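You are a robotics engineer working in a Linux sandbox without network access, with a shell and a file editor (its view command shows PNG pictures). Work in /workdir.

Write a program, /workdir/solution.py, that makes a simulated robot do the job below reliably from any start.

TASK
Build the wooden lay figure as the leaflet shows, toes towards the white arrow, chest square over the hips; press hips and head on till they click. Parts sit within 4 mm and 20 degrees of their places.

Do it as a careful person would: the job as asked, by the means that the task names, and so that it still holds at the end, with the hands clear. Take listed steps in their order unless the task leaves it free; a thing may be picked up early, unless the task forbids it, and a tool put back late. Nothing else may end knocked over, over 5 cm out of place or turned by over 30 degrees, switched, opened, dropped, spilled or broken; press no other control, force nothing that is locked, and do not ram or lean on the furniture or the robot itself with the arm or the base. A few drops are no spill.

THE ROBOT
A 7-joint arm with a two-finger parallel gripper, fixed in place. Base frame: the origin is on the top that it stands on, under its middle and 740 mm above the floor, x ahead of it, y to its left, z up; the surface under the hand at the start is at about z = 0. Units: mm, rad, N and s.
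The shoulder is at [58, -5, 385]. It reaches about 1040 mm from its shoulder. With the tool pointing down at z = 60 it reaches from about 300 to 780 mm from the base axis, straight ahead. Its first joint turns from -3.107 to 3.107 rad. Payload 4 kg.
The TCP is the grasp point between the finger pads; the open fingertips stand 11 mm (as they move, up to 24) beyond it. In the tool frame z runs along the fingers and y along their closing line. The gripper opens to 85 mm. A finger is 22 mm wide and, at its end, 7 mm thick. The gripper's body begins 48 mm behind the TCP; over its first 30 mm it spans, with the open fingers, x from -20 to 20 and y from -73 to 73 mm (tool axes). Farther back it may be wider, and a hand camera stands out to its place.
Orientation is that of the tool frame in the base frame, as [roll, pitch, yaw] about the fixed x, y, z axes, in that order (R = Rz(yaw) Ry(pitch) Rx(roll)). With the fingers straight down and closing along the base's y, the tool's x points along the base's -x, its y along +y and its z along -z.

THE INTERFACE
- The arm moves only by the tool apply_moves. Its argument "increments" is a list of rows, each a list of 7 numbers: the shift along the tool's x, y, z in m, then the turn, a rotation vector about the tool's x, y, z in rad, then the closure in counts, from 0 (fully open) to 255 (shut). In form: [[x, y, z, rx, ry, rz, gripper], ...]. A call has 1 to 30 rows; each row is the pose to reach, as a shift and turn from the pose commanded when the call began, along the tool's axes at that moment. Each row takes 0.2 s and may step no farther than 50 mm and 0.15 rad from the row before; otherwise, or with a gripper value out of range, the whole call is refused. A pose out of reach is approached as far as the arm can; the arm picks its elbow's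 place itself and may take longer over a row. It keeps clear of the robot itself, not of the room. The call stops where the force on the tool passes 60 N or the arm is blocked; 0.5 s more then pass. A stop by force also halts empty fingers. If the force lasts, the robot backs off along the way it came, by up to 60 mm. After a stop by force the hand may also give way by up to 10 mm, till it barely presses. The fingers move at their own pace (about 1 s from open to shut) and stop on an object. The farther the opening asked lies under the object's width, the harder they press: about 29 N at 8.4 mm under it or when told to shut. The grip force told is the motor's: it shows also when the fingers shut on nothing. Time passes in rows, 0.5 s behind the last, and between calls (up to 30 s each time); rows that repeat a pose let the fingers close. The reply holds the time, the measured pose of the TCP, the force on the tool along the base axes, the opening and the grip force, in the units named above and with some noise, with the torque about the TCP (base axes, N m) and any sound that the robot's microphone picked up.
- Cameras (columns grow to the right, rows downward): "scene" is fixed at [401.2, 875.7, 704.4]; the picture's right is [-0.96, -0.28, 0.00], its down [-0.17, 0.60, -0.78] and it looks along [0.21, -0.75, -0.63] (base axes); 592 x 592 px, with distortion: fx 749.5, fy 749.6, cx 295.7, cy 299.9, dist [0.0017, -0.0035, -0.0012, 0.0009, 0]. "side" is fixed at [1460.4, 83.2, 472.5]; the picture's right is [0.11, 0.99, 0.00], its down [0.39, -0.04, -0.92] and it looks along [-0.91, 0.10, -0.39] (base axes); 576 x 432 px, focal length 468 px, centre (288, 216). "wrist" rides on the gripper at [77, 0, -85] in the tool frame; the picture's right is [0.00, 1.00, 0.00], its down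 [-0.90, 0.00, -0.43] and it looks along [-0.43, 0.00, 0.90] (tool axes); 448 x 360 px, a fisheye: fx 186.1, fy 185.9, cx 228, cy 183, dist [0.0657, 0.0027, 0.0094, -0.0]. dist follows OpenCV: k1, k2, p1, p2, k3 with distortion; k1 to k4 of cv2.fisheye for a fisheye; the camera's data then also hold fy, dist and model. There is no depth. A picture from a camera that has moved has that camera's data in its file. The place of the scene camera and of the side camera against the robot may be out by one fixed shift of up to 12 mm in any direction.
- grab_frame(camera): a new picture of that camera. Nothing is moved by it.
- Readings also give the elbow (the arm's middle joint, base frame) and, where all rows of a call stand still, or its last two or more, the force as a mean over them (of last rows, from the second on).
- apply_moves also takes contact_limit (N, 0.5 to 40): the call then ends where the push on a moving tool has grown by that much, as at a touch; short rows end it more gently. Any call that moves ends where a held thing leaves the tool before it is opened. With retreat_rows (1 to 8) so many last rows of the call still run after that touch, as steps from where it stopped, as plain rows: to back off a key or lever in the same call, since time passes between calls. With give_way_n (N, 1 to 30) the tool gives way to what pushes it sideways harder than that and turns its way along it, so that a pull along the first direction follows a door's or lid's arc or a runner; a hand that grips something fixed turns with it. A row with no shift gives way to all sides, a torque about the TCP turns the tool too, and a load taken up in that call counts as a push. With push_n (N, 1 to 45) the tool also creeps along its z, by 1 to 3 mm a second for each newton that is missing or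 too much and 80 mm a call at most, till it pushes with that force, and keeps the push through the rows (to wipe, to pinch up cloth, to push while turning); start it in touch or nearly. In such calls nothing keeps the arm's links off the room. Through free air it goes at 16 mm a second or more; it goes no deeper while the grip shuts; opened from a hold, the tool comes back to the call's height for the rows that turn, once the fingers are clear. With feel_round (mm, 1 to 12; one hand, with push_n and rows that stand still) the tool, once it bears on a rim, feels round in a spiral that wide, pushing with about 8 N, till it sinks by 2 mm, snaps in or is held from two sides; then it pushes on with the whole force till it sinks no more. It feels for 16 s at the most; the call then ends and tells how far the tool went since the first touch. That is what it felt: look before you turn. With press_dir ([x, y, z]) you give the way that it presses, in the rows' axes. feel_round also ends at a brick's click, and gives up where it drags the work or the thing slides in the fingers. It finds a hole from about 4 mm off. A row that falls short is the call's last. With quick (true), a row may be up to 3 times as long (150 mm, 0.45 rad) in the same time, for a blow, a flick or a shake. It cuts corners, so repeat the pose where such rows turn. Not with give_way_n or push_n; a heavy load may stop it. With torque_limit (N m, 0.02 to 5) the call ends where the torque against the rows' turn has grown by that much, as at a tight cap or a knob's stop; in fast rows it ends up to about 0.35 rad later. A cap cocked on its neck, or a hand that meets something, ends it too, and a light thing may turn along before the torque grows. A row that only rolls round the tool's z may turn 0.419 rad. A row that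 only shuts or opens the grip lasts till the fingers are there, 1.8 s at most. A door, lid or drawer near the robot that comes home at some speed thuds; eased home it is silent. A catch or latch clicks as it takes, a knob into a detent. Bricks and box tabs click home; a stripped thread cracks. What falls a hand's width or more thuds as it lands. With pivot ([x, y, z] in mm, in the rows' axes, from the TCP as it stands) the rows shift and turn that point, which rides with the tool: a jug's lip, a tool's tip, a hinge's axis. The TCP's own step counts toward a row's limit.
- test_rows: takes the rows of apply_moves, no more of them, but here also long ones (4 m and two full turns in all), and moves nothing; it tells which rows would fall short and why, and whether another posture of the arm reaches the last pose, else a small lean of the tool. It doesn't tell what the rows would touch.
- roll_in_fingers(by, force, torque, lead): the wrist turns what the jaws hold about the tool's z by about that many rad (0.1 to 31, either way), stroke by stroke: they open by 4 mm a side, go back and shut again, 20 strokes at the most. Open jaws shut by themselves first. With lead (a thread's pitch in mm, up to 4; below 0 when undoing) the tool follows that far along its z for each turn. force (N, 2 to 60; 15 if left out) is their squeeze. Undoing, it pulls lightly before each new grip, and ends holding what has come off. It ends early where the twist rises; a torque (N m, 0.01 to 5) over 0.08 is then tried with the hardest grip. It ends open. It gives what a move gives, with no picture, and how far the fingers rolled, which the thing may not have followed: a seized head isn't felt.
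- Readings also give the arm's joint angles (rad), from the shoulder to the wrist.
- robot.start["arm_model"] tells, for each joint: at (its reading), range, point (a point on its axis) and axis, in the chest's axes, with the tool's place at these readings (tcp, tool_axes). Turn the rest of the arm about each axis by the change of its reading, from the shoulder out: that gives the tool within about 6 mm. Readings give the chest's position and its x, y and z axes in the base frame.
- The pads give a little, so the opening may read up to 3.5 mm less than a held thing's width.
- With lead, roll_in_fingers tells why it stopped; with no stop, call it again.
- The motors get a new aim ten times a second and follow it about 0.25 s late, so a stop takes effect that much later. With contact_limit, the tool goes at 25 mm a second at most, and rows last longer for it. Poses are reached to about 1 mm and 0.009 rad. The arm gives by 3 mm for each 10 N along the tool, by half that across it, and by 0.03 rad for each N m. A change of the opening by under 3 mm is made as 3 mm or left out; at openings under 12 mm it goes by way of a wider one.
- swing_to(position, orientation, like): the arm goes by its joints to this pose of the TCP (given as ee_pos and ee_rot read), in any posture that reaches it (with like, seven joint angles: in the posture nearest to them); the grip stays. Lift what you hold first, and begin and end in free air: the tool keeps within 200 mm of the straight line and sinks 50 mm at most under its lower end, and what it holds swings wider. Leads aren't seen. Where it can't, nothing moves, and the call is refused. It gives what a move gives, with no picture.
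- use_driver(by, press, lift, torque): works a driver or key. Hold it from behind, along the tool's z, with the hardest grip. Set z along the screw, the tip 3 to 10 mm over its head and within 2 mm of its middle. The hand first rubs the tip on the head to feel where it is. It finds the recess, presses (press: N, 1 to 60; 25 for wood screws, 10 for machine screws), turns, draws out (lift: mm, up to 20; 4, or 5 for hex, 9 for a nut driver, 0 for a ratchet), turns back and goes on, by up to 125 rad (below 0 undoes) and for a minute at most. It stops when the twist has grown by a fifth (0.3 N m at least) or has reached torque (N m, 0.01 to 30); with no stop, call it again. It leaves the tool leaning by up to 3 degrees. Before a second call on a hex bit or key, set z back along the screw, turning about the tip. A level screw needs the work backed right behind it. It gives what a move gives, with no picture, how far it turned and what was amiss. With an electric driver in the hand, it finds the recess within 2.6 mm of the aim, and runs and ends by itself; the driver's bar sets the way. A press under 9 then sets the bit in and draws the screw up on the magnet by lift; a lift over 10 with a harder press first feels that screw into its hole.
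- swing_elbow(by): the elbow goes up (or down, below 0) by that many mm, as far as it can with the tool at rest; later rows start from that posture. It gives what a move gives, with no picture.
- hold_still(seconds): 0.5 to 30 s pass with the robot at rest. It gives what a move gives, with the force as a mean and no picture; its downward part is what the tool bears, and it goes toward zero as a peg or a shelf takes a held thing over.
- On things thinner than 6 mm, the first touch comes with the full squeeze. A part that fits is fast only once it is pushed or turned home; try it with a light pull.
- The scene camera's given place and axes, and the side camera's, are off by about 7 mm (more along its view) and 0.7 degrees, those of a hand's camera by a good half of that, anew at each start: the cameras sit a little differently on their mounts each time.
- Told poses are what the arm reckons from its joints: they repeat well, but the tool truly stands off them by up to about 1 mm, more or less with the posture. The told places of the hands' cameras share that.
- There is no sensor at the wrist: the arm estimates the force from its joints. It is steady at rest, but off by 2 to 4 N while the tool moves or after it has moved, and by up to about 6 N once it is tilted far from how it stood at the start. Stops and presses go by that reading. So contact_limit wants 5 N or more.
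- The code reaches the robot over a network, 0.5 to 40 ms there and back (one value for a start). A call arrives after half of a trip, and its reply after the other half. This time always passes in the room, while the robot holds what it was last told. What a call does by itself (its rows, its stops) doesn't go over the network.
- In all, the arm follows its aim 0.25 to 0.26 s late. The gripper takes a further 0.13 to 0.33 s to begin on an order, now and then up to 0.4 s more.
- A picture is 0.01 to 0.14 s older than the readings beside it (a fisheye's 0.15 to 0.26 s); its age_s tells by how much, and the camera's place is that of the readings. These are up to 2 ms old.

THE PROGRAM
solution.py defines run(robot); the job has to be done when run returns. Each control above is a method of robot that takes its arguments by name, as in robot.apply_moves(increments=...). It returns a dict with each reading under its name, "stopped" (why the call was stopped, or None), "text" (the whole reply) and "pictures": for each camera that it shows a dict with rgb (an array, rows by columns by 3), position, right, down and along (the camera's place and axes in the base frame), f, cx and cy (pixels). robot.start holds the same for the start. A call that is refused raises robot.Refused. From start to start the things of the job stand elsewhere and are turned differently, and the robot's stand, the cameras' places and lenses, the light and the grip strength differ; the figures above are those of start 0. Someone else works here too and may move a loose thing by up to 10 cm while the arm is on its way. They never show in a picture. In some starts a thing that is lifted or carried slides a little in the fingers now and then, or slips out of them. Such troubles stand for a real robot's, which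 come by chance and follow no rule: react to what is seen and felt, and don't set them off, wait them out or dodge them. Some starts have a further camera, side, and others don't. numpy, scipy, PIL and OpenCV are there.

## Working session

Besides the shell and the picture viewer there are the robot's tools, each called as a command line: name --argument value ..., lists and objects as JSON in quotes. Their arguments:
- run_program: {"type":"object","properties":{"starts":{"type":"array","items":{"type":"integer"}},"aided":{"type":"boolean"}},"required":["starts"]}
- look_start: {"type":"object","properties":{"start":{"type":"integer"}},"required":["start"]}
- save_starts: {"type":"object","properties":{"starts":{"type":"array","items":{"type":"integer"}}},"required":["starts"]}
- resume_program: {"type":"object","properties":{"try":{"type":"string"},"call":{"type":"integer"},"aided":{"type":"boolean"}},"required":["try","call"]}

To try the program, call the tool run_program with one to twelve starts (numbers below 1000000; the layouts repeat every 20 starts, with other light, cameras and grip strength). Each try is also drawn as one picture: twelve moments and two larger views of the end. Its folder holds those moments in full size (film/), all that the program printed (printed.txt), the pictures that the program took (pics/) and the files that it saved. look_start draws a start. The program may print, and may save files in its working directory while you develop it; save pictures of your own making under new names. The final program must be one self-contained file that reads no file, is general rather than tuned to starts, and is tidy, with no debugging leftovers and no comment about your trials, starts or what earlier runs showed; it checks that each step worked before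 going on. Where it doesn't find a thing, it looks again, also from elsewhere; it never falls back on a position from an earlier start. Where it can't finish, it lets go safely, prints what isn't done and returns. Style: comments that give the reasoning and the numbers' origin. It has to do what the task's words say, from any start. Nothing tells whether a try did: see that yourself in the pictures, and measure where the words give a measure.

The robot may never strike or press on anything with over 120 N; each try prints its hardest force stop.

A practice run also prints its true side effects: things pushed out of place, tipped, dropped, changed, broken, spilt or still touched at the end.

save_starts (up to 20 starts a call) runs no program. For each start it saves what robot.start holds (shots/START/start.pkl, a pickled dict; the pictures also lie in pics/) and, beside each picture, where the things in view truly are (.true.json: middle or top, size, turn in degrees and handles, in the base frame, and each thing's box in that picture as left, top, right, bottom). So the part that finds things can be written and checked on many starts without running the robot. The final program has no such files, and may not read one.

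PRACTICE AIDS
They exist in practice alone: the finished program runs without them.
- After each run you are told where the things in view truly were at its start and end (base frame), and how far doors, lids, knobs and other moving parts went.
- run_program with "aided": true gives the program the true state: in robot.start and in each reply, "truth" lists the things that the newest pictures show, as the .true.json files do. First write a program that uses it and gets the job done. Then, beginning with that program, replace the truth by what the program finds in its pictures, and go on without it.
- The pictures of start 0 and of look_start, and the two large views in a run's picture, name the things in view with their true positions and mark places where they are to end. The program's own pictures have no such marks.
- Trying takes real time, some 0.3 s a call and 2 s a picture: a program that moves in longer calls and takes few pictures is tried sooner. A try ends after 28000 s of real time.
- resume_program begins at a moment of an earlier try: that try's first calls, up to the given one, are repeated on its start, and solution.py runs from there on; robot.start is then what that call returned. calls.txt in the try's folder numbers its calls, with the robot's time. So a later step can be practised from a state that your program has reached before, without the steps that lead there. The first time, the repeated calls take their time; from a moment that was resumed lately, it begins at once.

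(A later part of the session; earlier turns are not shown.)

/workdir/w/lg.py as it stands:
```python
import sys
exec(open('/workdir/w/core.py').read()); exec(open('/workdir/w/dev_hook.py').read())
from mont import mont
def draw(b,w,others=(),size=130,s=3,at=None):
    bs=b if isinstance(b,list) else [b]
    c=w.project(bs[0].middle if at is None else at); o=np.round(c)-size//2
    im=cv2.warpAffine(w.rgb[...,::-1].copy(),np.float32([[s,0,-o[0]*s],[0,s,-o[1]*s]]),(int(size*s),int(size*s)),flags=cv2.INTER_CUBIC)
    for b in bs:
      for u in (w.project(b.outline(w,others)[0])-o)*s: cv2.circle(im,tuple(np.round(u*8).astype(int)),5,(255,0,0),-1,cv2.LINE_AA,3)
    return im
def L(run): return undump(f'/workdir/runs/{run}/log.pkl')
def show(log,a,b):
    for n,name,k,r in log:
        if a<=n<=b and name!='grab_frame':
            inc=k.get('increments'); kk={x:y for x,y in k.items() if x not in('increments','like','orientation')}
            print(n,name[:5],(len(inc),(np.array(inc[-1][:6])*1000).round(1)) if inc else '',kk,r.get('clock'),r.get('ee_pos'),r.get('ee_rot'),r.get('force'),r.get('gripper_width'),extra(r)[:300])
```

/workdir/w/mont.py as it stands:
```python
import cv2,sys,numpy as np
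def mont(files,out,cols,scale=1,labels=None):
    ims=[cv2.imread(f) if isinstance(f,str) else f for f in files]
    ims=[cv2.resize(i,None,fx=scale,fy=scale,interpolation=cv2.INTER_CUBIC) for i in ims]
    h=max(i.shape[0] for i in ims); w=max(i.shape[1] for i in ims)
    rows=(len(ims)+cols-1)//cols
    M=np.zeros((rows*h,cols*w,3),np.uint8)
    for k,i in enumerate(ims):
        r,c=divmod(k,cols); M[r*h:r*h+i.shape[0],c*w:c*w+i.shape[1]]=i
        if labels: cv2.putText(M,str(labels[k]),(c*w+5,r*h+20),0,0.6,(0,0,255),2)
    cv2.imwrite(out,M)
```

```bash
cd /workdir; grep -l "feel_round\|give_way\|push_n" runs/*/calls.txt; for r in 007_start39 008_start39 009_start39 009_start30 010_start30 011_start30 011_start39 012_start30 013_start30; do echo == $r; head -c 1500 runs/$r/notes.txt | cut -c1-260; done; head -5 runs/011_start39/calls.txt
```

```text
== 007_start39
70 take shin 3 0.97 [-0.27 -0.13  0.02] [0.12 0.23 0.28]
72  at False [0.73 0.5  0.25] [-0.42 -0.04 -0.25]
76  settled [0.03 0.51 0.65] [ 0.01 -0.11 -0.3 ]
78  width 18.0 23.9 [0.03 0.51 0.65] [ 0.01 -0.11 -0.3 ]
80  hold 0.95 [0.29 0.12 0.25] [-0.19  0.3  -0.08] 18.0
83  hold 0.95 [ 0.25 -0.05  0.28] [ 0.    0.3  -0.09] 18.0
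93  hold 0.95 [ 0.56 -0.09  0.38] [ 0.07  0.67 -0.18] 18.0
93 insert 3 [0.88] [-0.14 -0.19  0.85] [-0.  0.  0.]
98  entry [-0.08  0.77 -0.61] [-0.24 -0.15  0.03] [1.6, 2.5, 0.5]
101  in False [  0.19   0.2  119.95] [0.5, 2.7, 0.1]
102  down False [-0.01 -0.09  0.35] [3.6, 1.5, 0.2] 
104  hold 0.6 [0.05 0.31 0.09] [-0.16  0.24 -0.25] 18.0
115  seated 3 [0.96] [ 0.18 -0.45  0.41] [0.14 0.35 1.48]
126 take shin 3 0.97 [-0.16 -0.14  0.24] [ 0.09  0.29 -0.4 ]
128  at False [-0.45  0.1  -0.09] [-0.02 -0.01 -0.16]
132  settled [-0.15 -0.2   0.01] [-0.02 -0.01 -0.1 ]
134  width 18.0 21.2 [-0.25 -0.2   0.11] [-0.02 -0.01 -0.1 ]
136  hold 0.95 [ 0.19  0.59 -0.23] [-0.59  0.17 -1.17] 18.0
139  hold 0.89 [ 0.27  0.53 -0.12] [-0.56  0.33 -1.04] 18.0
153  hold 0.98 [0.34 0.73 0.03] [-0.76  0.54 -0.55] 18.0
153 insert 3 [0.98] [ 0.48 -0.26  0.81] [ 0.   -0.02 -0.01]
158  entry [-0.32  0.57 -0.39] [ 0.27 -0.29 -0.1 ] [-0.6, 1.4, -1.2]
161  in False [ -0.06   0.22 120.02] [-0.4, 1.9, 0.4]
162  down False [ 0.24 -0.58  0.72] [-1.0, 0.4, -1.3] 
164  hold 0.63 [ 1.07 -1.01  0.2 ] [0.49 1.89 0.19] 18.0
175  seated 3 [0.98] [-0.02  0.25  0.49] [-0.23  0.04  7.07]
189 take thi
== 008_start39
== 009_start39
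60 found chest 0.98 [688.49 125.14  33.79] [-0.    0.01  1.  ]
60 found shin 0.96 [753.12  70.8   40.08] [-0.  0.  1.]
60 found shin 0.96 [565.83 -73.84  39.8 ] [ 0. -0.  1.]
60 found thigh 0.98 [697.94 -60.77  37.06] [0.01 0.   1.  ]
60 found thigh 0.89 [603.84 292.52  28.17] [-0.02  0.    1.  ]
60 found head 0.93 [390.52 367.17  21.4 ] [0.   0.98 0.22]
60 found arm 0.99 [476.42 372.42  15.41] [0.01 1.   0.03]
60 found arm 0.92 [541.95 369.35   6.59] [0.01 1.   0.03]
60 found ball 1.0 [738.85 -38.4   17.08] [ 0.02 -0.03  1.  ]
60 found hips 0.95 [ 735.48 -197.14   11.95] [ 0.02 -0.99 -0.13]
60 PLAN shin Seat c0.3(0.1 0.2) L22,22 d0 o30-18
74 take shin 3 0.98 [-0.08  0.07  0.3 ] [ 0.05 -0.4   0.09]
76  at False [-0.18  0.16 -0.56] [-0.05 -0.04 -0.03]
78  width 18.0 18.2 22.6 [-0.18  0.16 -0.26] [ 0.   -0.15 -0.03]
81  hold 1.0 56.0 [0.01 0.1  0.2 ] [-0.26  0.02 -0.05] 18.0
92  hold 0.98 56.0 [ 0.28 -0.1   0.13] [-0.01  0.29 -0.08] 18.0
92  follow 3 0.85 265.0 [-0.23  0.29  0.78] [-0.01  0.01  0.03]
93  entry [ 0.05  0.25 -0.12] [-0.02 -0.    0.13] [0.8, 2.0, 0.2]
96  in False [  0.12  -0.17 120.94] [1.7, 3.2, 0.6] 
97  down False [-0.08  0.13  0.54] [2.1, 1.9, 1.1] 
108  follow 3 0.89 494.0 [ 0.26 -0.07 -0.57] [ 0.    0.01 -0.06]
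108  seated shin 3 0.91 185.0 [-0.42 -0.48  2.56] [ 0.05 -0.36  1.34]
108 MEND shin [0.64 2.56 0.02]
108 PLAN c0.3(0.2 0.2) L37,37 d0 o30-18
117  follow 1 0.73 258.0 [-0.36 -0.2  -0.34] [ 0.   -0.01  0.31]
117   refine shin 0.98 102.0 [ 0.64 -0.65 -1
== 009_start30
61 found chest 0.97 [567.34 313.25  35.13] [-0.01 -0.01  1.  ]
61 found hips 0.99 [386.34 199.48  20.95] [ 0.05 -0.99 -0.14]
61 found shin 0.9 [494.16 506.62  41.58] [ 0. -0.  1.]
61 found shin 0.93 [661.57 196.08  10.68] [1.   0.08 0.05]
61 found thigh 0.99 [533.16 174.75  38.2 ] [0. 0. 1.]
61 found head 0.88 [502.21 663.85  23.17] [0.   0.96 0.28]
61 found arm 0.91 [466.83 714.61   6.63] [-0.05 -1.    0.02]
61 found ball 0.99 [582.5   64.89  18.27] [-0.04  0.04  1.  ]
61 found thigh 0.85 [633.4  513.97  27.87] [-0.    0.03  1.  ]
61 found arm 0.87 [382.54 577.23  16.39] [-0.01  1.    0.02]
61 PLAN shin Place c2.3(0.6 0.0) L5,1 d0 o30-18
75 take shin 3 0.98 [-0.02  0.41 -0.89] [3.37 1.25 0.19]
77  at False [-0.47  0.22 -0.34] [-0.08  0.12 -0.05]
79  width 18.4 18.2 32.3 [-0.87  0.02  0.66] [-0.08  0.12 -0.05]
82  hold 0.96 56.0 [ 0.23 -0.49  0.94] [0.44 0.58 0.52] 18.4
87  hold 0.97 56.0 [-0.15 -0.12  0.22] [0.23 0.01 0.17] 18.4
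88  parked False [-0.49  0.28 -0.3 ] [-0.3  -0.08 -0.17]
90 PLAN shin Seat c1.5(1.1 0.5) L58,30 d0 o30-18
105 take shin 3 0.99 [-0.53 -0.31 -2.46] [-1.49 -1.01  0.17]
107  at False [-0.55 -0.18 -0.15] [0.28 0.04 0.03]
109  width 18.0 18.2 35.4 [-0.55 -0.28 -0.05] [0.26 0.06 0.02]
112  hold 1.0 85.0 [0.23 0.13 0.  ] [-0.19  0.39  0.6 ] 18.0
115 TROUBLE the robot refused a swing (it found no way there; nothing moved)
117  hold 1.0 87.0 [ 0.22  0.21 -0.09] [0.13 0.51 0.63] 18.0
118 TROUBLE the robot refused a swing (it found no way there; nothing moved)
== 010_start30
== 011_start30
61 found chest 0.97 [567.23 313.16  35.17] [0.01 0.   1.  ]
61 found hips 0.99 [386.4  199.59  20.96] [ 0.06 -0.99 -0.14]
61 found shin 0.89 [494.41 506.55  40.91] [ 0.01 -0.    1.  ]
61 found shin 0.94 [661.45 196.03  10.78] [1.   0.08 0.05]
61 found thigh 0.98 [532.89 174.98  38.19] [-0.  0.  1.]
61 found head 0.89 [501.97 663.9   23.21] [0.   0.97 0.26]
61 found arm 0.89 [467.14 714.65   7.63] [ 0.04 -1.    0.04]
61 found ball 0.98 [582.26  65.26  18.45] [ 0.04 -0.08  1.  ]
61 found thigh 0.91 [633.56 513.72  28.06] [0.   0.01 1.  ]
61 found arm 0.89 [382.5  577.3   16.37] [0.02 1.   0.03]
61 PLAN shin Place c2.3(0.6 0.0) L5,1 d0 o30-18
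75 take shin 3 0.98 [-0.05  0.52 -1.47] [3.37 0.46 0.14]
77  at False [-0.18 -0.48 -0.67] [-0.25  0.08  0.06]
79  width 18.4 18.2 31.9 [-0.18 -0.48 -0.37] [-0.25  0.08  0.06]
82  hold 0.95 54.0 [ 0.13 -0.07 -0.11] [ 0.06 -0.32  0.82] 18.4
87  hold 1.0 53.0 [-0.14 -0.12  0.03] [ 0.15 -0.18  0.25] 18.4
88  parked False [-0.21  0.67 -0.17] [-0.06 -0.24  0.  ]
90 PLAN shin Seat c1.6(1.2 0.5) L58,30 d0 o30-18
108 take shin 3 0.99 [-1.72 -0.57 -0.88] [-0.9   1.09  0.03]
110  at False [-0.6  -0.25  0.43] [ 0.04 -0.34  0.04]
112  width 18.0 18.2 28.3 [-0.5  -0.25  0.53] [-0.24  0.06  0.01]
115 LOST shin
115 TROUBLE the shin slipped out of the fingers
127 found shin 0.93 [505.26  85.06  20.29] [ 1.   -0.06  0.05]
127 PLAN shin Seat c1.9(1.4 0.5) L57,30 d0 o30-18
141 take shin 3 1.0 [-0.66  0.12 -1.05] [-2.39  4.04 -0.1 ]
143  at False [-0.51  0.13 -
== 011_start39
59 found chest 0.99 [688.38 125.27  34.25] [ 0.   -0.01  1.  ]
59 found shin 0.97 [752.97  70.75  40.38] [-0. -0.  1.]
59 found shin 0.96 [565.83 -73.75  40.38] [ 0. -0.  1.]
59 found thigh 1.0 [697.71 -60.7   37.37] [ 0. -0.  1.]
59 found thigh 0.91 [604.03 292.53  28.34] [-0.01 -0.    1.  ]
59 found head 0.92 [390.44 367.26  21.44] [0.   0.98 0.2 ]
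59 found arm 0.99 [476.49 372.39  15.33] [-0.    1.    0.03]
59 found arm 0.93 [542.15 369.16   6.67] [0.01 1.   0.04]
59 found ball 1.0 [738.72 -38.19  17.26] [-0.   -0.01  1.  ]
59 found hips 0.97 [ 735.24 -196.86   12.26] [-0.01 -0.99 -0.13]
59 PLAN shin Seat c0.3(0.1 0.2) L22,22 d0 o30-18
73 take shin 3 0.98 [-0.12  0.2   0.31] [ 0.37 -0.1  -0.16]
75  at False [ 0.13  0.24 -0.72] [-0.3   0.05  0.09]
77  width 18.0 18.2 23.3 [-0.17 -0.16  0.08] [ 0.21 -0.03  0.17]
80  hold 0.96 53.0 [0.03 0.25 0.4 ] [-0.08 -0.42 -0.37] 18.0
90  hold 0.94 54.0 [ 0.13 -0.08  0.23] [ 0.05  0.22 -0.2 ] 18.0
90  follow 3 0.88 269.0 [-0.23  0.07  0.73] [-0.    0.01  0.  ]
91  entry [-0.38  0.43  0.52] [ 0.09 -0.08  0.01] [0.5, -0.1, 0.5]
94  in False [  0.05  -0.09 121.02] [0.9, 0.6, 0.4] 
95  down False [ 0.15 -0.29 -0.08] [0.1, 2.0, 0.8] 
106  follow 3 0.9 489.0 [ 0.41  0.01 -0.67] [-0.01  0.01  0.22]
106  seated shin 3 0.96 175.0 [-0.11 -0.4   0.01] [-0.03  0.   -0.37]
106 PLAN shin Seat c0.3(0.1 0.2) L29,29 d0 o30-18
120 take shin 3 0.97 [-0.09  0.03 -0.02] [ 0.14  0.37 -0.35]
122  at False [-0.1   0.21  0.05] [-0.04  0.09  0.17]
124  width 17.6
== 012_start30
== 013_start30
1 0.9 s apply_moves
2 2.0 s hold_still
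3 2.0 s grab_frame
4 3.1 s hold_still
5 3.2 s grab_framehead: cannot open 'runs/008_start39/notes.txt' for reading: No such file or directory
head: cannot open 'runs/010_start30/notes.txt' for reading: No such file or directory
head: cannot open 'runs/012_start30/notes.txt' for reading: No such file or directory
head: cannot open 'runs/013_start30/notes.txt' for reading: No such file or directory
```

```bash
cd /workdir; cat w/exp2.py; for r in 008_start39 010_start30 012_start30 013_start30; do echo == $r; ls runs/$r | head -20 | tr '\n' ' '; head -c 2500 runs/$r/printed.txt; done; grep -rn "feel_round" bak/*/*.py w/*.py | head
```

```text
def run(robot):
    robot=Rec(robot,461); job=undump('/workdir/runs/011_start30/ck422.pkl'); d=job.driver; d.reading=robot.start
    d.closure=closure_for(52.2-SQUEEZE); d.aim=d.told; d.drift=np.eye(4)
    home=d.told
    def say(*a): print(*a,(d.told[:3,3]-home[:3,3]).round(1),np.array(d.reading['force']),extra(d.reading))
    p=shift([-1.8,-0.6,0.5])@home
    d.glide(p); d.rest(); say('start')
    d.glide(shift(Z*-8)@p,step=1.0,contact_limit=5); say('in')
    for k in range(14):
        d.glide(shift(Z*(-8.5-.5*k))@p); say(k,'move'); h='heard' in d.reading['text']
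        d.rest(); say('   rest')
        if h or 'heard' in d.reading['text']: print({k:v for k,v in d.reading.items() if k not in('pictures','text','truth')}); break
    d.look()
    for k in range(12):
        d.glide(shift(Z*(-9+.7*k))@p); say(k,'pull')
    d.look()
== 008_start39
calls.txt film film.png o.pkl pics printed.txt solution.py == 010_start30
calls.txt film film.png printed.txt solution.py 0.5 [897. 277. 249.] [0.5  1.13 0.03 0.89 1.11 0.55 0.24] it found no way there; nothing moved
0.6 [845. 292. 243.] [0.59 1.13 0.03 0.84 0.95 0.8  0.32] it found no way there; nothing moved
0.4 [927. 268. 244.] [0.42 1.14 0.04 0.94 1.27 0.3  0.16] it found no way there; nothing moved
0.3 [932. 261. 227.] [0.33 1.14 0.04 0.99 1.43 0.05 0.08] it found no way there; nothing moved
0.2 [913. 251. 198.] [ 0.24  1.15  0.05  1.04  1.59 -0.21 -0.  ] [ 0.01 -0.    0.02 -0.    0.   -0.01 -0.02]
0.28 [931. 259. 222.] [ 0.31  1.14  0.05  1.    1.47 -0.    0.06] [-0.01 -0.   -0.03 -0.    0.02  0.01  0.  ]
0.36 [932. 265. 239.] [0.38 1.14 0.04 0.96 1.34 0.2  0.13] [ 0.   -0.    0.    0.    0.01 -0.   -0.01]
0.44 [918. 271. 248.] [0.45 1.14 0.04 0.92 1.21 0.4  0.19] [-0.   -0.   -0.   -0.   -0.01  0.    0.01]
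0.5 [897. 277. 249.] [0.5  1.13 0.03 0.89 1.11 0.55 0.24] [-0.01  0.   -0.03 -0.    0.02  0.01  0.  ]
0.56 [869. 285. 246.] [0.55 1.13 0.03 0.86 1.02 0.7  0.29] [-0.01  0.   -0.02 -0.01  0.02  0.01  0.  ]
0.65 [812. 302. 238.] [0.63 1.13 0.02 0.82 0.87 0.93 0.36] [-0.   -0.   -0.01 -0.    0.01  0.   -0.  ]
0.8 [682. 341. 224.] [0.76 1.12 0.01 0.75 0.63 1.31 0.49] [ 0.   -0.    0.01  0.01 -0.01 -0.01  0.  ]
1 [467. 395. 245.] [0.93 1.11 0.   0.65 0.31 1.81 0.65] [-0.    0.   -0.01 -0.    0.01  0.   -0.  ]
== 012_start30
calls.txt film film.png pics printed.txt solution.py 0 0 [ 0.  -0.1  1.2] [ 0.2  0.1 -1.9] [ 2.2 -0.6  0.2] True []
-1 0 [-0.5 -0.8  0.1] [-1.4  0.  -3.1] [-0.4 -0.6  0.4] True []
1 0 [ 1.5 -0.2  0.7] [ 1.9 -0.1 -1.9] [-1.5  2.1 -0.4] True []
-2 0 [-2.5 -0.4  0.2] [-1.7  0.  -7.5] [2.7 2.7 1.6] False []
2 0 [ 1.1 -0.5  0. ] [ 1.2 -0.2 -2. ] [2.3 1.3 1. ] True []
0 -1 [ 0.5 -1.   0.2] [ 0.3 -1.  -1.8] [-0.7 -1.1  2. ] True []
-1 -1 [-1.1 -1.6  0. ] [-1.7 -0.6 -7.7] [0.2 2.2 1.1] False []
1 -1 [ 1.3 -1.4  0. ] [ 1.2 -1.3 -1.6] [ 0.4 -0.2  1.6] True []
-2 -1 [-1.6 -1.1 -0.1] [-1.7 -0.8 -7.6] [ 2.3 -2.3  2. ] False []
2 -1 [ 1.9 -1.7  0. ] [ 1.5 -1.  -2. ] [-0.5  1.   1.8] True []
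0 1 [0.8 0.3 0.4] [ 0.8  0.5 -2. ] [ 0.9 -0.3 -0.8] True []
-1 1 [-1.3  1.4  0.9] [-1.2  1.5 -2. ] [-0.6 -0.5  1. ] True []
1 1 [1.  0.5 0.7] [ 1.1  0.9 -1.8] [ 1.  -0.7 -0.6] True []
-2 1 [-2.1  0.5 -0.3] [-2.2  0.1 -7.6] [-0.8 -3.3  2.2] False []
2 1 [1.2 0.4 0.2] [ 1.4  0.6 -2.1] [-0.9 -0.7 -0.8] True []
0 -2 [ 0.3 -1.9  0.2] [ 0.2 -1.8 -2. ] [1.4 0.1 0.9] True []
-1 -2 [-1.2 -2.8  0.2] [-1.3 -2.4 -2.1] [ 1.4 -0.2  1.1] True []
1 -2 [ 1.1 -2.1  0. ] [ 0.9 -1.6 -2. ] [-0.7 -0.2  0.2] True []
-2 -2 [-1.7 -3.   0.4] [-1.8 -2.6 -1.9] [0.8 0.9 1. ] True []
2 -2 [ 2.  -2.3 -0.3] [ 2.  -1.9 -2.1] [-0.4 -1.9  3.4] True []
0 2 [0.3 1.8 0.5] [ 0.3  1.7 -1.9] [0.4 0.1 0.7] True []
-1 2 [-1.2  1.6  0.7] [-1.2  2.1 -2. ] [-0.4 -0.1 -0.1] True []
1 2 [0.8 1.8 0.1] [ 0.7  1.9 -1.9] [0.  0.  2.3] True []
-2 2 [-1.7  1.4 -0.1] [-1.5  1.3 -2. ] [-1.  -0.6  0. ] True []
2 2 [ 1.8  2.1 -0.1] [ 1.7  2.1 -2.1] [-1.2 -2.2  0.3] True []
== 013_start30
calls.txt film film.png pics printed.txt solution.py start [-0.9 -0.5  0.9] [ 0.7 -2.6  0.3] 
in [-1.4  0.2 -7.1] [-0.7  0.6 -0.1] 
0 move [-1.4  0.2 -7.1] [-0.6  0.7 -0.6] 
   rest [-1.3  0.1 -7.1] [-0.6  0.7 -0.7] 
1 move [-1.3  0.1 -7.6] [-0.9  0.5  1.1] 
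   rest [-1.3  0.1 -7.6] [-0.9  0.4  1. ] 
2 move [-1.3  0.1 -7.6] [-0.9  0.4  1. ] 
   rest [-1.2  0.1 -7.6] [-0.9  0.3  1. ] 
3 move [-1.2  0.  -7.6] [-1.3  0.2  1.9] 
   rest [-1.2  0.  -7.6] [-1.3  0.2  1.9] 
4 move [-1.3 -0.1 -8. ] [-0.7 -1.   2.8] 
   rest [-1.3 -0.1 -8. ] [-0.7 -0.9  2.8] 
5 move [-1.3 -0.1 -8. ] [-0.7 -0.9  2.9] 
   rest [-1.3 -0.1 -8. ] [-0.6 -0.9  2.9] 
6 move [-1.5  0.7 -9. ] [-0.1 -0.6  7.3] heard: snap
   rest [-1.5  0.7 -9.1] [ 0.  -0.3  6.8] 
{'stopped': None, 'clock': 650.8, 'ee_pos': [458.8, 370.3, 159.3], 'ee_rot': [3.115, 0.909, 3.11], 'force': [0.0, -0.3, 6.8], 'mean force': [0.02, -0.45, 6.81], 'ft_torque': [0.47, 0.15, 0.19], 'gripper_width': 51.6, 'gripper_force': 38.9, 'joint angles': [1.168, 0.876, -0.007, 2.016, 1.773, 0.841, 0.291], 'elbow': [191.9, 295.0, 654.0], 'chest position': [0.1, -0.0, 384.8], 'chest axes': [[1.0, 0.0, 0.0001], [0.0, 1.0, 0.0001], [-0.0001, -0.0001, 1.0]]}
0 pull [-1.6  0.5 -9. ] [1.1 1.2 3.2] 
1 pull [-2.  -0.1 -9. ] [1.2 1.8 1.6] 
2 pull [-2.1 -0.2 -9. ] [ 0.3  1.3 -0.3] 
3 pull [-1.8 -0.6 -9. ] [ 0.2  1.  -1.6] 
4 pull [-3.  -2.8 -9. ] [-0.4 -1.8 -9.3] 
5 pull [-2.2 -0.7 -3.9] [  1.4  -2.  -10.9] 
6 pull [-2.3  0.6 -3.8] [  2.2  -1.8 -11.8] 
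7 pull [-1.5  0.4 -2.2] [  1.6  -1.2 -11.6] 
8 pull [-2.3  0.6 -2.1] [  1.1  -2.3 -11.2] 
9 pull [-1.3  0.7 -0.7] [  1.3   0.  -11.9] 
10 pull [-1.4  0.6 -0.9] [  1.3   0.  -11.9] 
11 pull [-1.5  0.2  0.6] [  0.4  -0.3 -12.6] 
bak/src_012/m_job.py:309:            driver.move(np.zeros((3, 6)), push_n=8, feel_round=3, press_dir=down.tolist())
bak/src_a/m_job.py:138:            driver.move(np.zeros((3, 6)), push_n=8, feel_round=3, press_dir=down.tolist())
```

```bash
cd /workdir; sed -n 295,325p bak/src_012/m_job.py; grep -h -A3 "felt\|feel" runs/011_start3*/notes.txt runs/009_start3*/notes.txt | cut -c1-330 | head -50
```

```text
        if place.carrier != "stand":
            self.figure.refine(self.figure.body(place.carrier), views, self.bodies)
        self.insert(put)

    def insert(self, put):
        driver, seat = self.driver, put.place
        tool = seat.poses[put.index] @ inv(self.in_hand)
        driver.glide(shift(Z * (seat.depth + 3)) @ tool, step=15)
        note(" entry", *gap6(shift(Z * (seat.depth + 3)) @ tool, driver.tool), driver.reading["force"])
        self.look()
        stopped = driver.glide(shift(Z * (seat.depth - 4)) @ tool, step=1.0, contact_limit=5)
        note(" in", stopped and driver.reading["stopped"], driver.tool[:3, 3] - tool[:3, 3], driver.reading["force"], extra(driver.reading))
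        if stopped and driver.tool[2, 3] - tool[2, 3] > seat.depth - 2:
            down = driver.tool[:3, :3].T @ -Z
            driver.move(np.zeros((3, 6)), push_n=8, feel_round=3, press_dir=down.tolist())
            note(" feel", driver.tool[:3, 3] - tool[:3, 3], extra(driver.reading))
            tool[:2, 3] = driver.tool[:2, 3]
        self.lower(seat, tool, put.drop)

    def lower(self, seat, tool, drop):
        driver = self.driver
        if driver.tool[2, 3] > tool[2, 3] + drop + 1.5:
            stopped = driver.glide(shift(Z * (drop + 0.5)) @ tool, step=5, contact_limit=10)
            note(" down", stopped and driver.reading["stopped"], driver.tool[:3, 3] - tool[:3, 3], driver.reading["force"], extra(driver.reading))
        if seat.to_press:
            down = driver.tool[:3, :3].T @ -Z
            for force in (10, 20, 30, 45):
                driver.move(np.zeros((6, 6)), push_n=force, press_dir=down.tolist())
                note(" press", force, driver.tool[:3, 3] - tool[:3, 3], driver.reading["force"], extra(driver.reading))
                if "click" in driver.reading["text"]:
                    seat.to_press = False
463  feel [-0.39  3.58  0.27] the tool went since the first touch: [-0.8, 3.6, -7.1] | heard: snap | stopped in row 3: it sank and bears again, or is held from two sides; the commanded pose is now the measured one
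464  press 10 [-0.    0.1   0.18] [0.2, -5.3, 8.3] 
465  press 20 [0.1  0.2  0.08] [-3.2, -7.6, 18.5] 
466  press 30 [ 0.7   0.1  -2.91] [-5.4, -8.6, 28.1] 
--
602  feel [-1.87  2.24  0.87] the tool went since the first touch: [-2.0, 2.2, -7.3] | heard: snap | stopped in row 3: it sank and bears again, or is held from two sides; the commanded pose is now the measured one
603  press 10 [-0.    0.    0.87] [-0.3, -4.1, 10.1] 
604  press 20 [0.1  0.2  0.78] [-2.9, -6.2, 18.8] 
605  press 30 [ 0.79  0.49 -2.41] [-3.6, -5.5, 26.8] 
```

```bash
cd /workdir; awk '$1>=663 && $1<=712 || $1>=877' runs/014_start39/notes.txt | cut -c1-130; awk '$1>=835' runs/014_start22/notes.txt | cut -c1-130; cd w; python - <<'E'
from lg import *
D=L('014_start39'); show(D['log'],700,716); show(D['log'],876,884)
E
```

```text
663  follow 3 0.91 1041.0 [-0.1  -0.04 -0.1 ] [-0.02 -0.02  1.19]
663   ways [0.96 0.81 0.61 0.58 0.51]
663  seated arm 3 0.96 275.0 [1.26 1.06 0.04] [-0.67 -0.6  -0.55]
663 PLAN head Seat c1.0(0.3 0.7) L3,74 d0 o40-28
677 take head 3 0.89 [ 2.25 -0.48 -0.21] [-0.71 -0.95 -4.8 ]
679  at False [-0.64 -0.31 -0.18] [-0.04  0.32  0.08]
681  width 27.3 28.2 27.8 [ 0.06 -0.61  0.12] [-0.09 -0.08  0.12]
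684  hold 0.76 53.0 [-0.62  0.86 -0.18] [-0.04  0.39 -0.13] 27.3
699  hold 0.85 52.0 [-0.13 -0.08 -0.11] [-0.06 -0.05 -0.22] 27.3
699  follow 3 1.0 20.0 [-0.36 -0.17 -0.07] [ 0.01 -0.    0.04]
699   refine hips 0.0 0.0 [0. 0. 0.] [ 0. -0.  0.]
703  probe 0 [0. 0.] True [-0.61 -0.22 -0.81] [-3.7, 1.8, -1.9]
706  probe 1 [-1.5  0. ] True [-0.31  0.68 -0.51] [-2.2, -0.3, 0.4]
709  probe 2 [1.5 0. ] True [ 0.99 -1.52  0.79] [0.1, 0.9, 0.6]
712  probe 3 [-0.75  1.3 ] True [ 0.19  0.97 -2.41] [-0.8, 0.5, -0.7]
877  probe 10 [ 2.25 -1.3 ] False [-1.68 -1.56 -2.33] [-0.6, 0.6, 5.0]
878   push 1.0 0.49 1.3 0
879   push 2.0 1.17 2.5 0
880   push 3.0 1.36 3.3 0
881   push 4.0 3.72 1.6 0
882   push 5.0 4.23 1.6 1
883  pressed True [-0.23  0.67  1.07] [-2.7, -0.4, 5.4]
894  follow 3 0.61 385.0 [-1.71  0.33 -0.17] [-0.    0.02 -0.66]
894  follow 3 0.7 395.0 [-2.31 -0.21  0.25] [-0.    0.01 -4.46]
894  seated head 3 0.94 109.0 [-0.   -0.71  0.01] [0.01 0.02 0.  ]
835 PLAN head Seat c0.8(0.3 0.5) L8,67 d0 o40-28
851 take head 3 0.92 [0.9  3.36 1.99] [ 1.86 -5.09  6.26]
853  at False [-0.24  0.06 -0.05] [ 0.02 -0.12 -0.01]
855  width 27.4 28.2 27.5 [-0.24  0.06  0.05] [ 0.02 -0.12 -0.01]
858  hold 0.8 45.0 [-0.37  0.09  0.23] [0.32 0.85 0.78] 27.4
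871  hold 0.77 49.0 [0.32 0.03 0.08] [ 0.2  -0.12  0.45] 27.4
871  follow 3 1.0 15.0 [-1.17 -0.31  0.12] [ 0.07 -0.02  0.11]
871   refine hips 0.0 0.0 [0. 0. 0.] [ 0. -0.  0.]
875  probe 0 [0. 0.] True [-0.43  0.46  0.06] [-0.7, 1.5, 3.6]
878  probe 1 [-1.5  0. ] True [-0.63  1.56  0.06] [-2.6, 0.3, 2.5]
881  probe 2 [1.5 0. ] False [ 2.28 -2.03 -2.44] [-0.6, 2.5, 4.5]
882   push 1.0 1.03 1.5 0
883   push 2.0 1.54 2.0 0
884   push 3.0 2.1 3.1 0
885   push 4.0 2.44 4.2 0
886   push 5.0 4.85 3.1 0
887   push 6.0 5.91 3.2 1
888  pressed True [ 1.48  0.39 -0.44] [-0.1, -0.7, 7.7]
899  follow 3 0.84 314.0 [ 0.85 -0.34  0.6 ] [0.01 0.02 0.63]
899  seated head 3 0.9 93.0 [ 0.9  -0.29 -0.  ] [0.01 0.01 0.  ]
700 apply (3, array([-35.1,  -0.2,  10.1,  -4.1,  -4.2,   4.7])) {} 912.4 [560.8, 80.6, 280.2] [-3.135, -1.302, 1.552] [-1.2, 1.0, -0.1] 27.3 
701 hold_  {'seconds': 0.5} 913.4 [561.2, 80.6, 280.5] [-3.138, -1.3, 1.555] [-1.0, 0.6, -0.1] 27.3 
703 apply (9, array([-7.7,  0.2,  2. ,  1.5, -0.9, -0.3])) {'contact_limit': 5} 915.4 [561.0, 80.6, 276.7] [-3.117, -1.302, 1.538] [-3.7, 1.8, -1.9] 27.3 stopped in row 7: the force on the tool changed by as much as was asked; the commanded pose now lies on the row's line, as far along as the tool got
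704 apply (1, array([ 2.9, -0. , -0.8,  0. ,  0. ,  0. ])) {} 916.2 [561.8, 80.6, 280.1] [-3.133, -1.302, 1.552] [-0.9, 1.9, -0.3] 27.3 
705 apply (1, array([ 1.2,  0.6,  1.4,  1. ,  1. , -2.2])) {} 916.9 [562.0, 81.5, 281.1] [-3.133, -1.302, 1.552] [-0.2, 1.2, 0.0] 27.3 
706 apply (8, array([-7.7,  0. ,  2.1, -0. , -0. , -0. ])) {'contact_limit': 5} 918.9 [561.3, 81.5, 277.0] [-3.117, -1.302, 1.539] [-2.2, -0.3, 0.4] 27.3 stopped in row 8: the force on the tool changed by as much as was asked; the commanded pose now lies on the row's line, as far along as the tool got
707 apply (1, array([ 2.9, -0. , -0.8,  0. ,  0. ,  0. ])) {} 919.7 [562.1, 81.5, 280.2] [-3.133, -1.302, 1.551] [-0.8, 0.8, -0.4] 27.3 
708 apply (1, array([-0.1,  0.3, -2.2,  0.1,  1. , -1.9])) {} 920.4 [562.8, 79.2, 281.5] [-3.133, -1.302, 1.553] [0.5, 0.8, -0.6] 27.3 
709 apply (9, array([-7.7,  0. ,  2.1, -0. , -0. , -0. ])) {'contact_limit': 5} 922.4 [562.6, 79.3, 278.3] [-3.138, -1.308, 1.557] [0.1, 0.9, 0.6] 27.3 stopped in row 7: the force on the tool changed by as much as was asked; the commanded pose now lies on the row's line, as far along as the tool got
710 apply (1, array([ 2.9,  0. , -0.8, -0. ,  0. ,  0. ])) {} 923.2 [562.6, 79.4, 281.4] [-3.14, -1.305, 1.558] [-0.6, 0.2, 0.7] 27.3 
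711 apply (1, array([-0.2,  0.3,  2.4,  3.7, -5. ,  2.9])) {} 923.9 [562.6, 81.7, 280.2] [-3.131, -1.297, 1.559] [-0.5, 0.7, 0.1] 27.3 
712 apply (8, array([-7.7,  0. ,  2.1, -0. , -0. , -0. ])) {'contact_limit': 5} 926.2 [561.8, 81.8, 275.1] [-3.119, -1.3, 1.552] [-0.8, 0.5, -0.7] 27.3 stopped in row 8: the force on the tool changed by as much as was asked; the commanded pose now lies on the row's line, as far along as the tool got
713 apply (1, array([ 2.9, -0. , -0.8,  0. ,  0. , -0. ])) {} 926.9 [563.2, 81.6, 278.9] [-3.128, -1.3, 1.56] [0.0, -0.1, -0.7] 27.3 
714 apply (1, array([  2.3,  -1.5,  -0.8, -10.5,   3. ,   1.5])) {} 927.7 [560.9, 82.1, 281.5] [-3.126, -1.3, 1.543] [0.2, -0.4, -1.2] 27.3 
715 apply (9, array([-7.7,  0. ,  2.1,  0. ,  0. ,  0. ])) {'contact_limit': 5} 930.2 [561.2, 81.9, 275.7] [-3.124, -1.302, 1.543] [-1.2, 0.2, 0.3] 27.3 stopped in row 9: the force on the tool changed by as much as was asked; the commanded pose now lies on the row's line, as far along as the tool got
716 apply (1, array([ 2.9, -0. , -0.8,  0. , -0. , -0. ])) {} 931.0 [561.4, 81.8, 278.9] [-3.126, -1.3, 1.543] [-1.9, 0.5, -0.7] 27.3 
876 apply (1, array([-0.4, -2.4,  0.5, -0.8,  5.3, -5.2])) {} 1105.5 [562.5, 78.9, 281.5] [3.12, -1.309, 1.571] [0.7, 0.0, 0.5] 27.3 
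877 apply (8, array([-7.7, -0.1,  2.1, -0. ,  0. ,  0. ])) {'contact_limit': 5} 1107.7 [562.6, 78.9, 275.7] [3.113, -1.313, 1.578] [-0.6, 0.6, 5.0] 27.3 
878 apply (1, array([-0.9, -0. ,  0.5,  0. ,  0. ,  0. ])) {} 1108.4 [562.7, 78.9, 275.2] [3.111, -1.313, 1.579] [-1.1, 0.4, 6.3] 27.3 
879 apply (1, array([-0.9, -0. ,  0.5,  0. ,  0. ,  0. ])) {} 1109.1 [562.5, 78.9, 274.5] [3.11, -1.312, 1.581] [-1.5, 0.0, 7.5] 27.3 
880 apply (1, array([-0.9, -0. ,  0.5,  0. ,  0. ,  0. ])) {} 1109.8 [562.5, 78.9, 274.3] [3.11, -1.314, 1.583] [-1.6, -0.1, 8.3] 27.3 
881 apply (1, array([-0.9, -0. ,  0.5,  0. ,  0. ,  0. ])) {} 1110.6 [562.6, 79.0, 271.9] [3.116, -1.311, 1.576] [-3.1, -1.7, 6.6] 27.3 
882 apply (1, array([-0.9, -0. ,  0.5,  0. ,  0. ,  0. ])) {} 1111.3 [562.6, 79.1, 271.4] [3.117, -1.311, 1.574] [-3.2, -1.7, 6.6] 27.3 heard: snap
883 apply (1, array([ 0.9,  0. , -0.5, -0. , -0. , -0. ])) {} 1112.0 [562.7, 78.9, 271.1] [3.117, -1.311, 1.576] [-2.7, -0.4, 5.4] 27.3 
884 apply (1, array([0., 0., 0., 0., 0., 0.])) {} 1113.6 [562.7, 78.9, 271.0] [3.121, -1.309, 1.569] [-1.5, 0.0, 0.9] 34.1 
```

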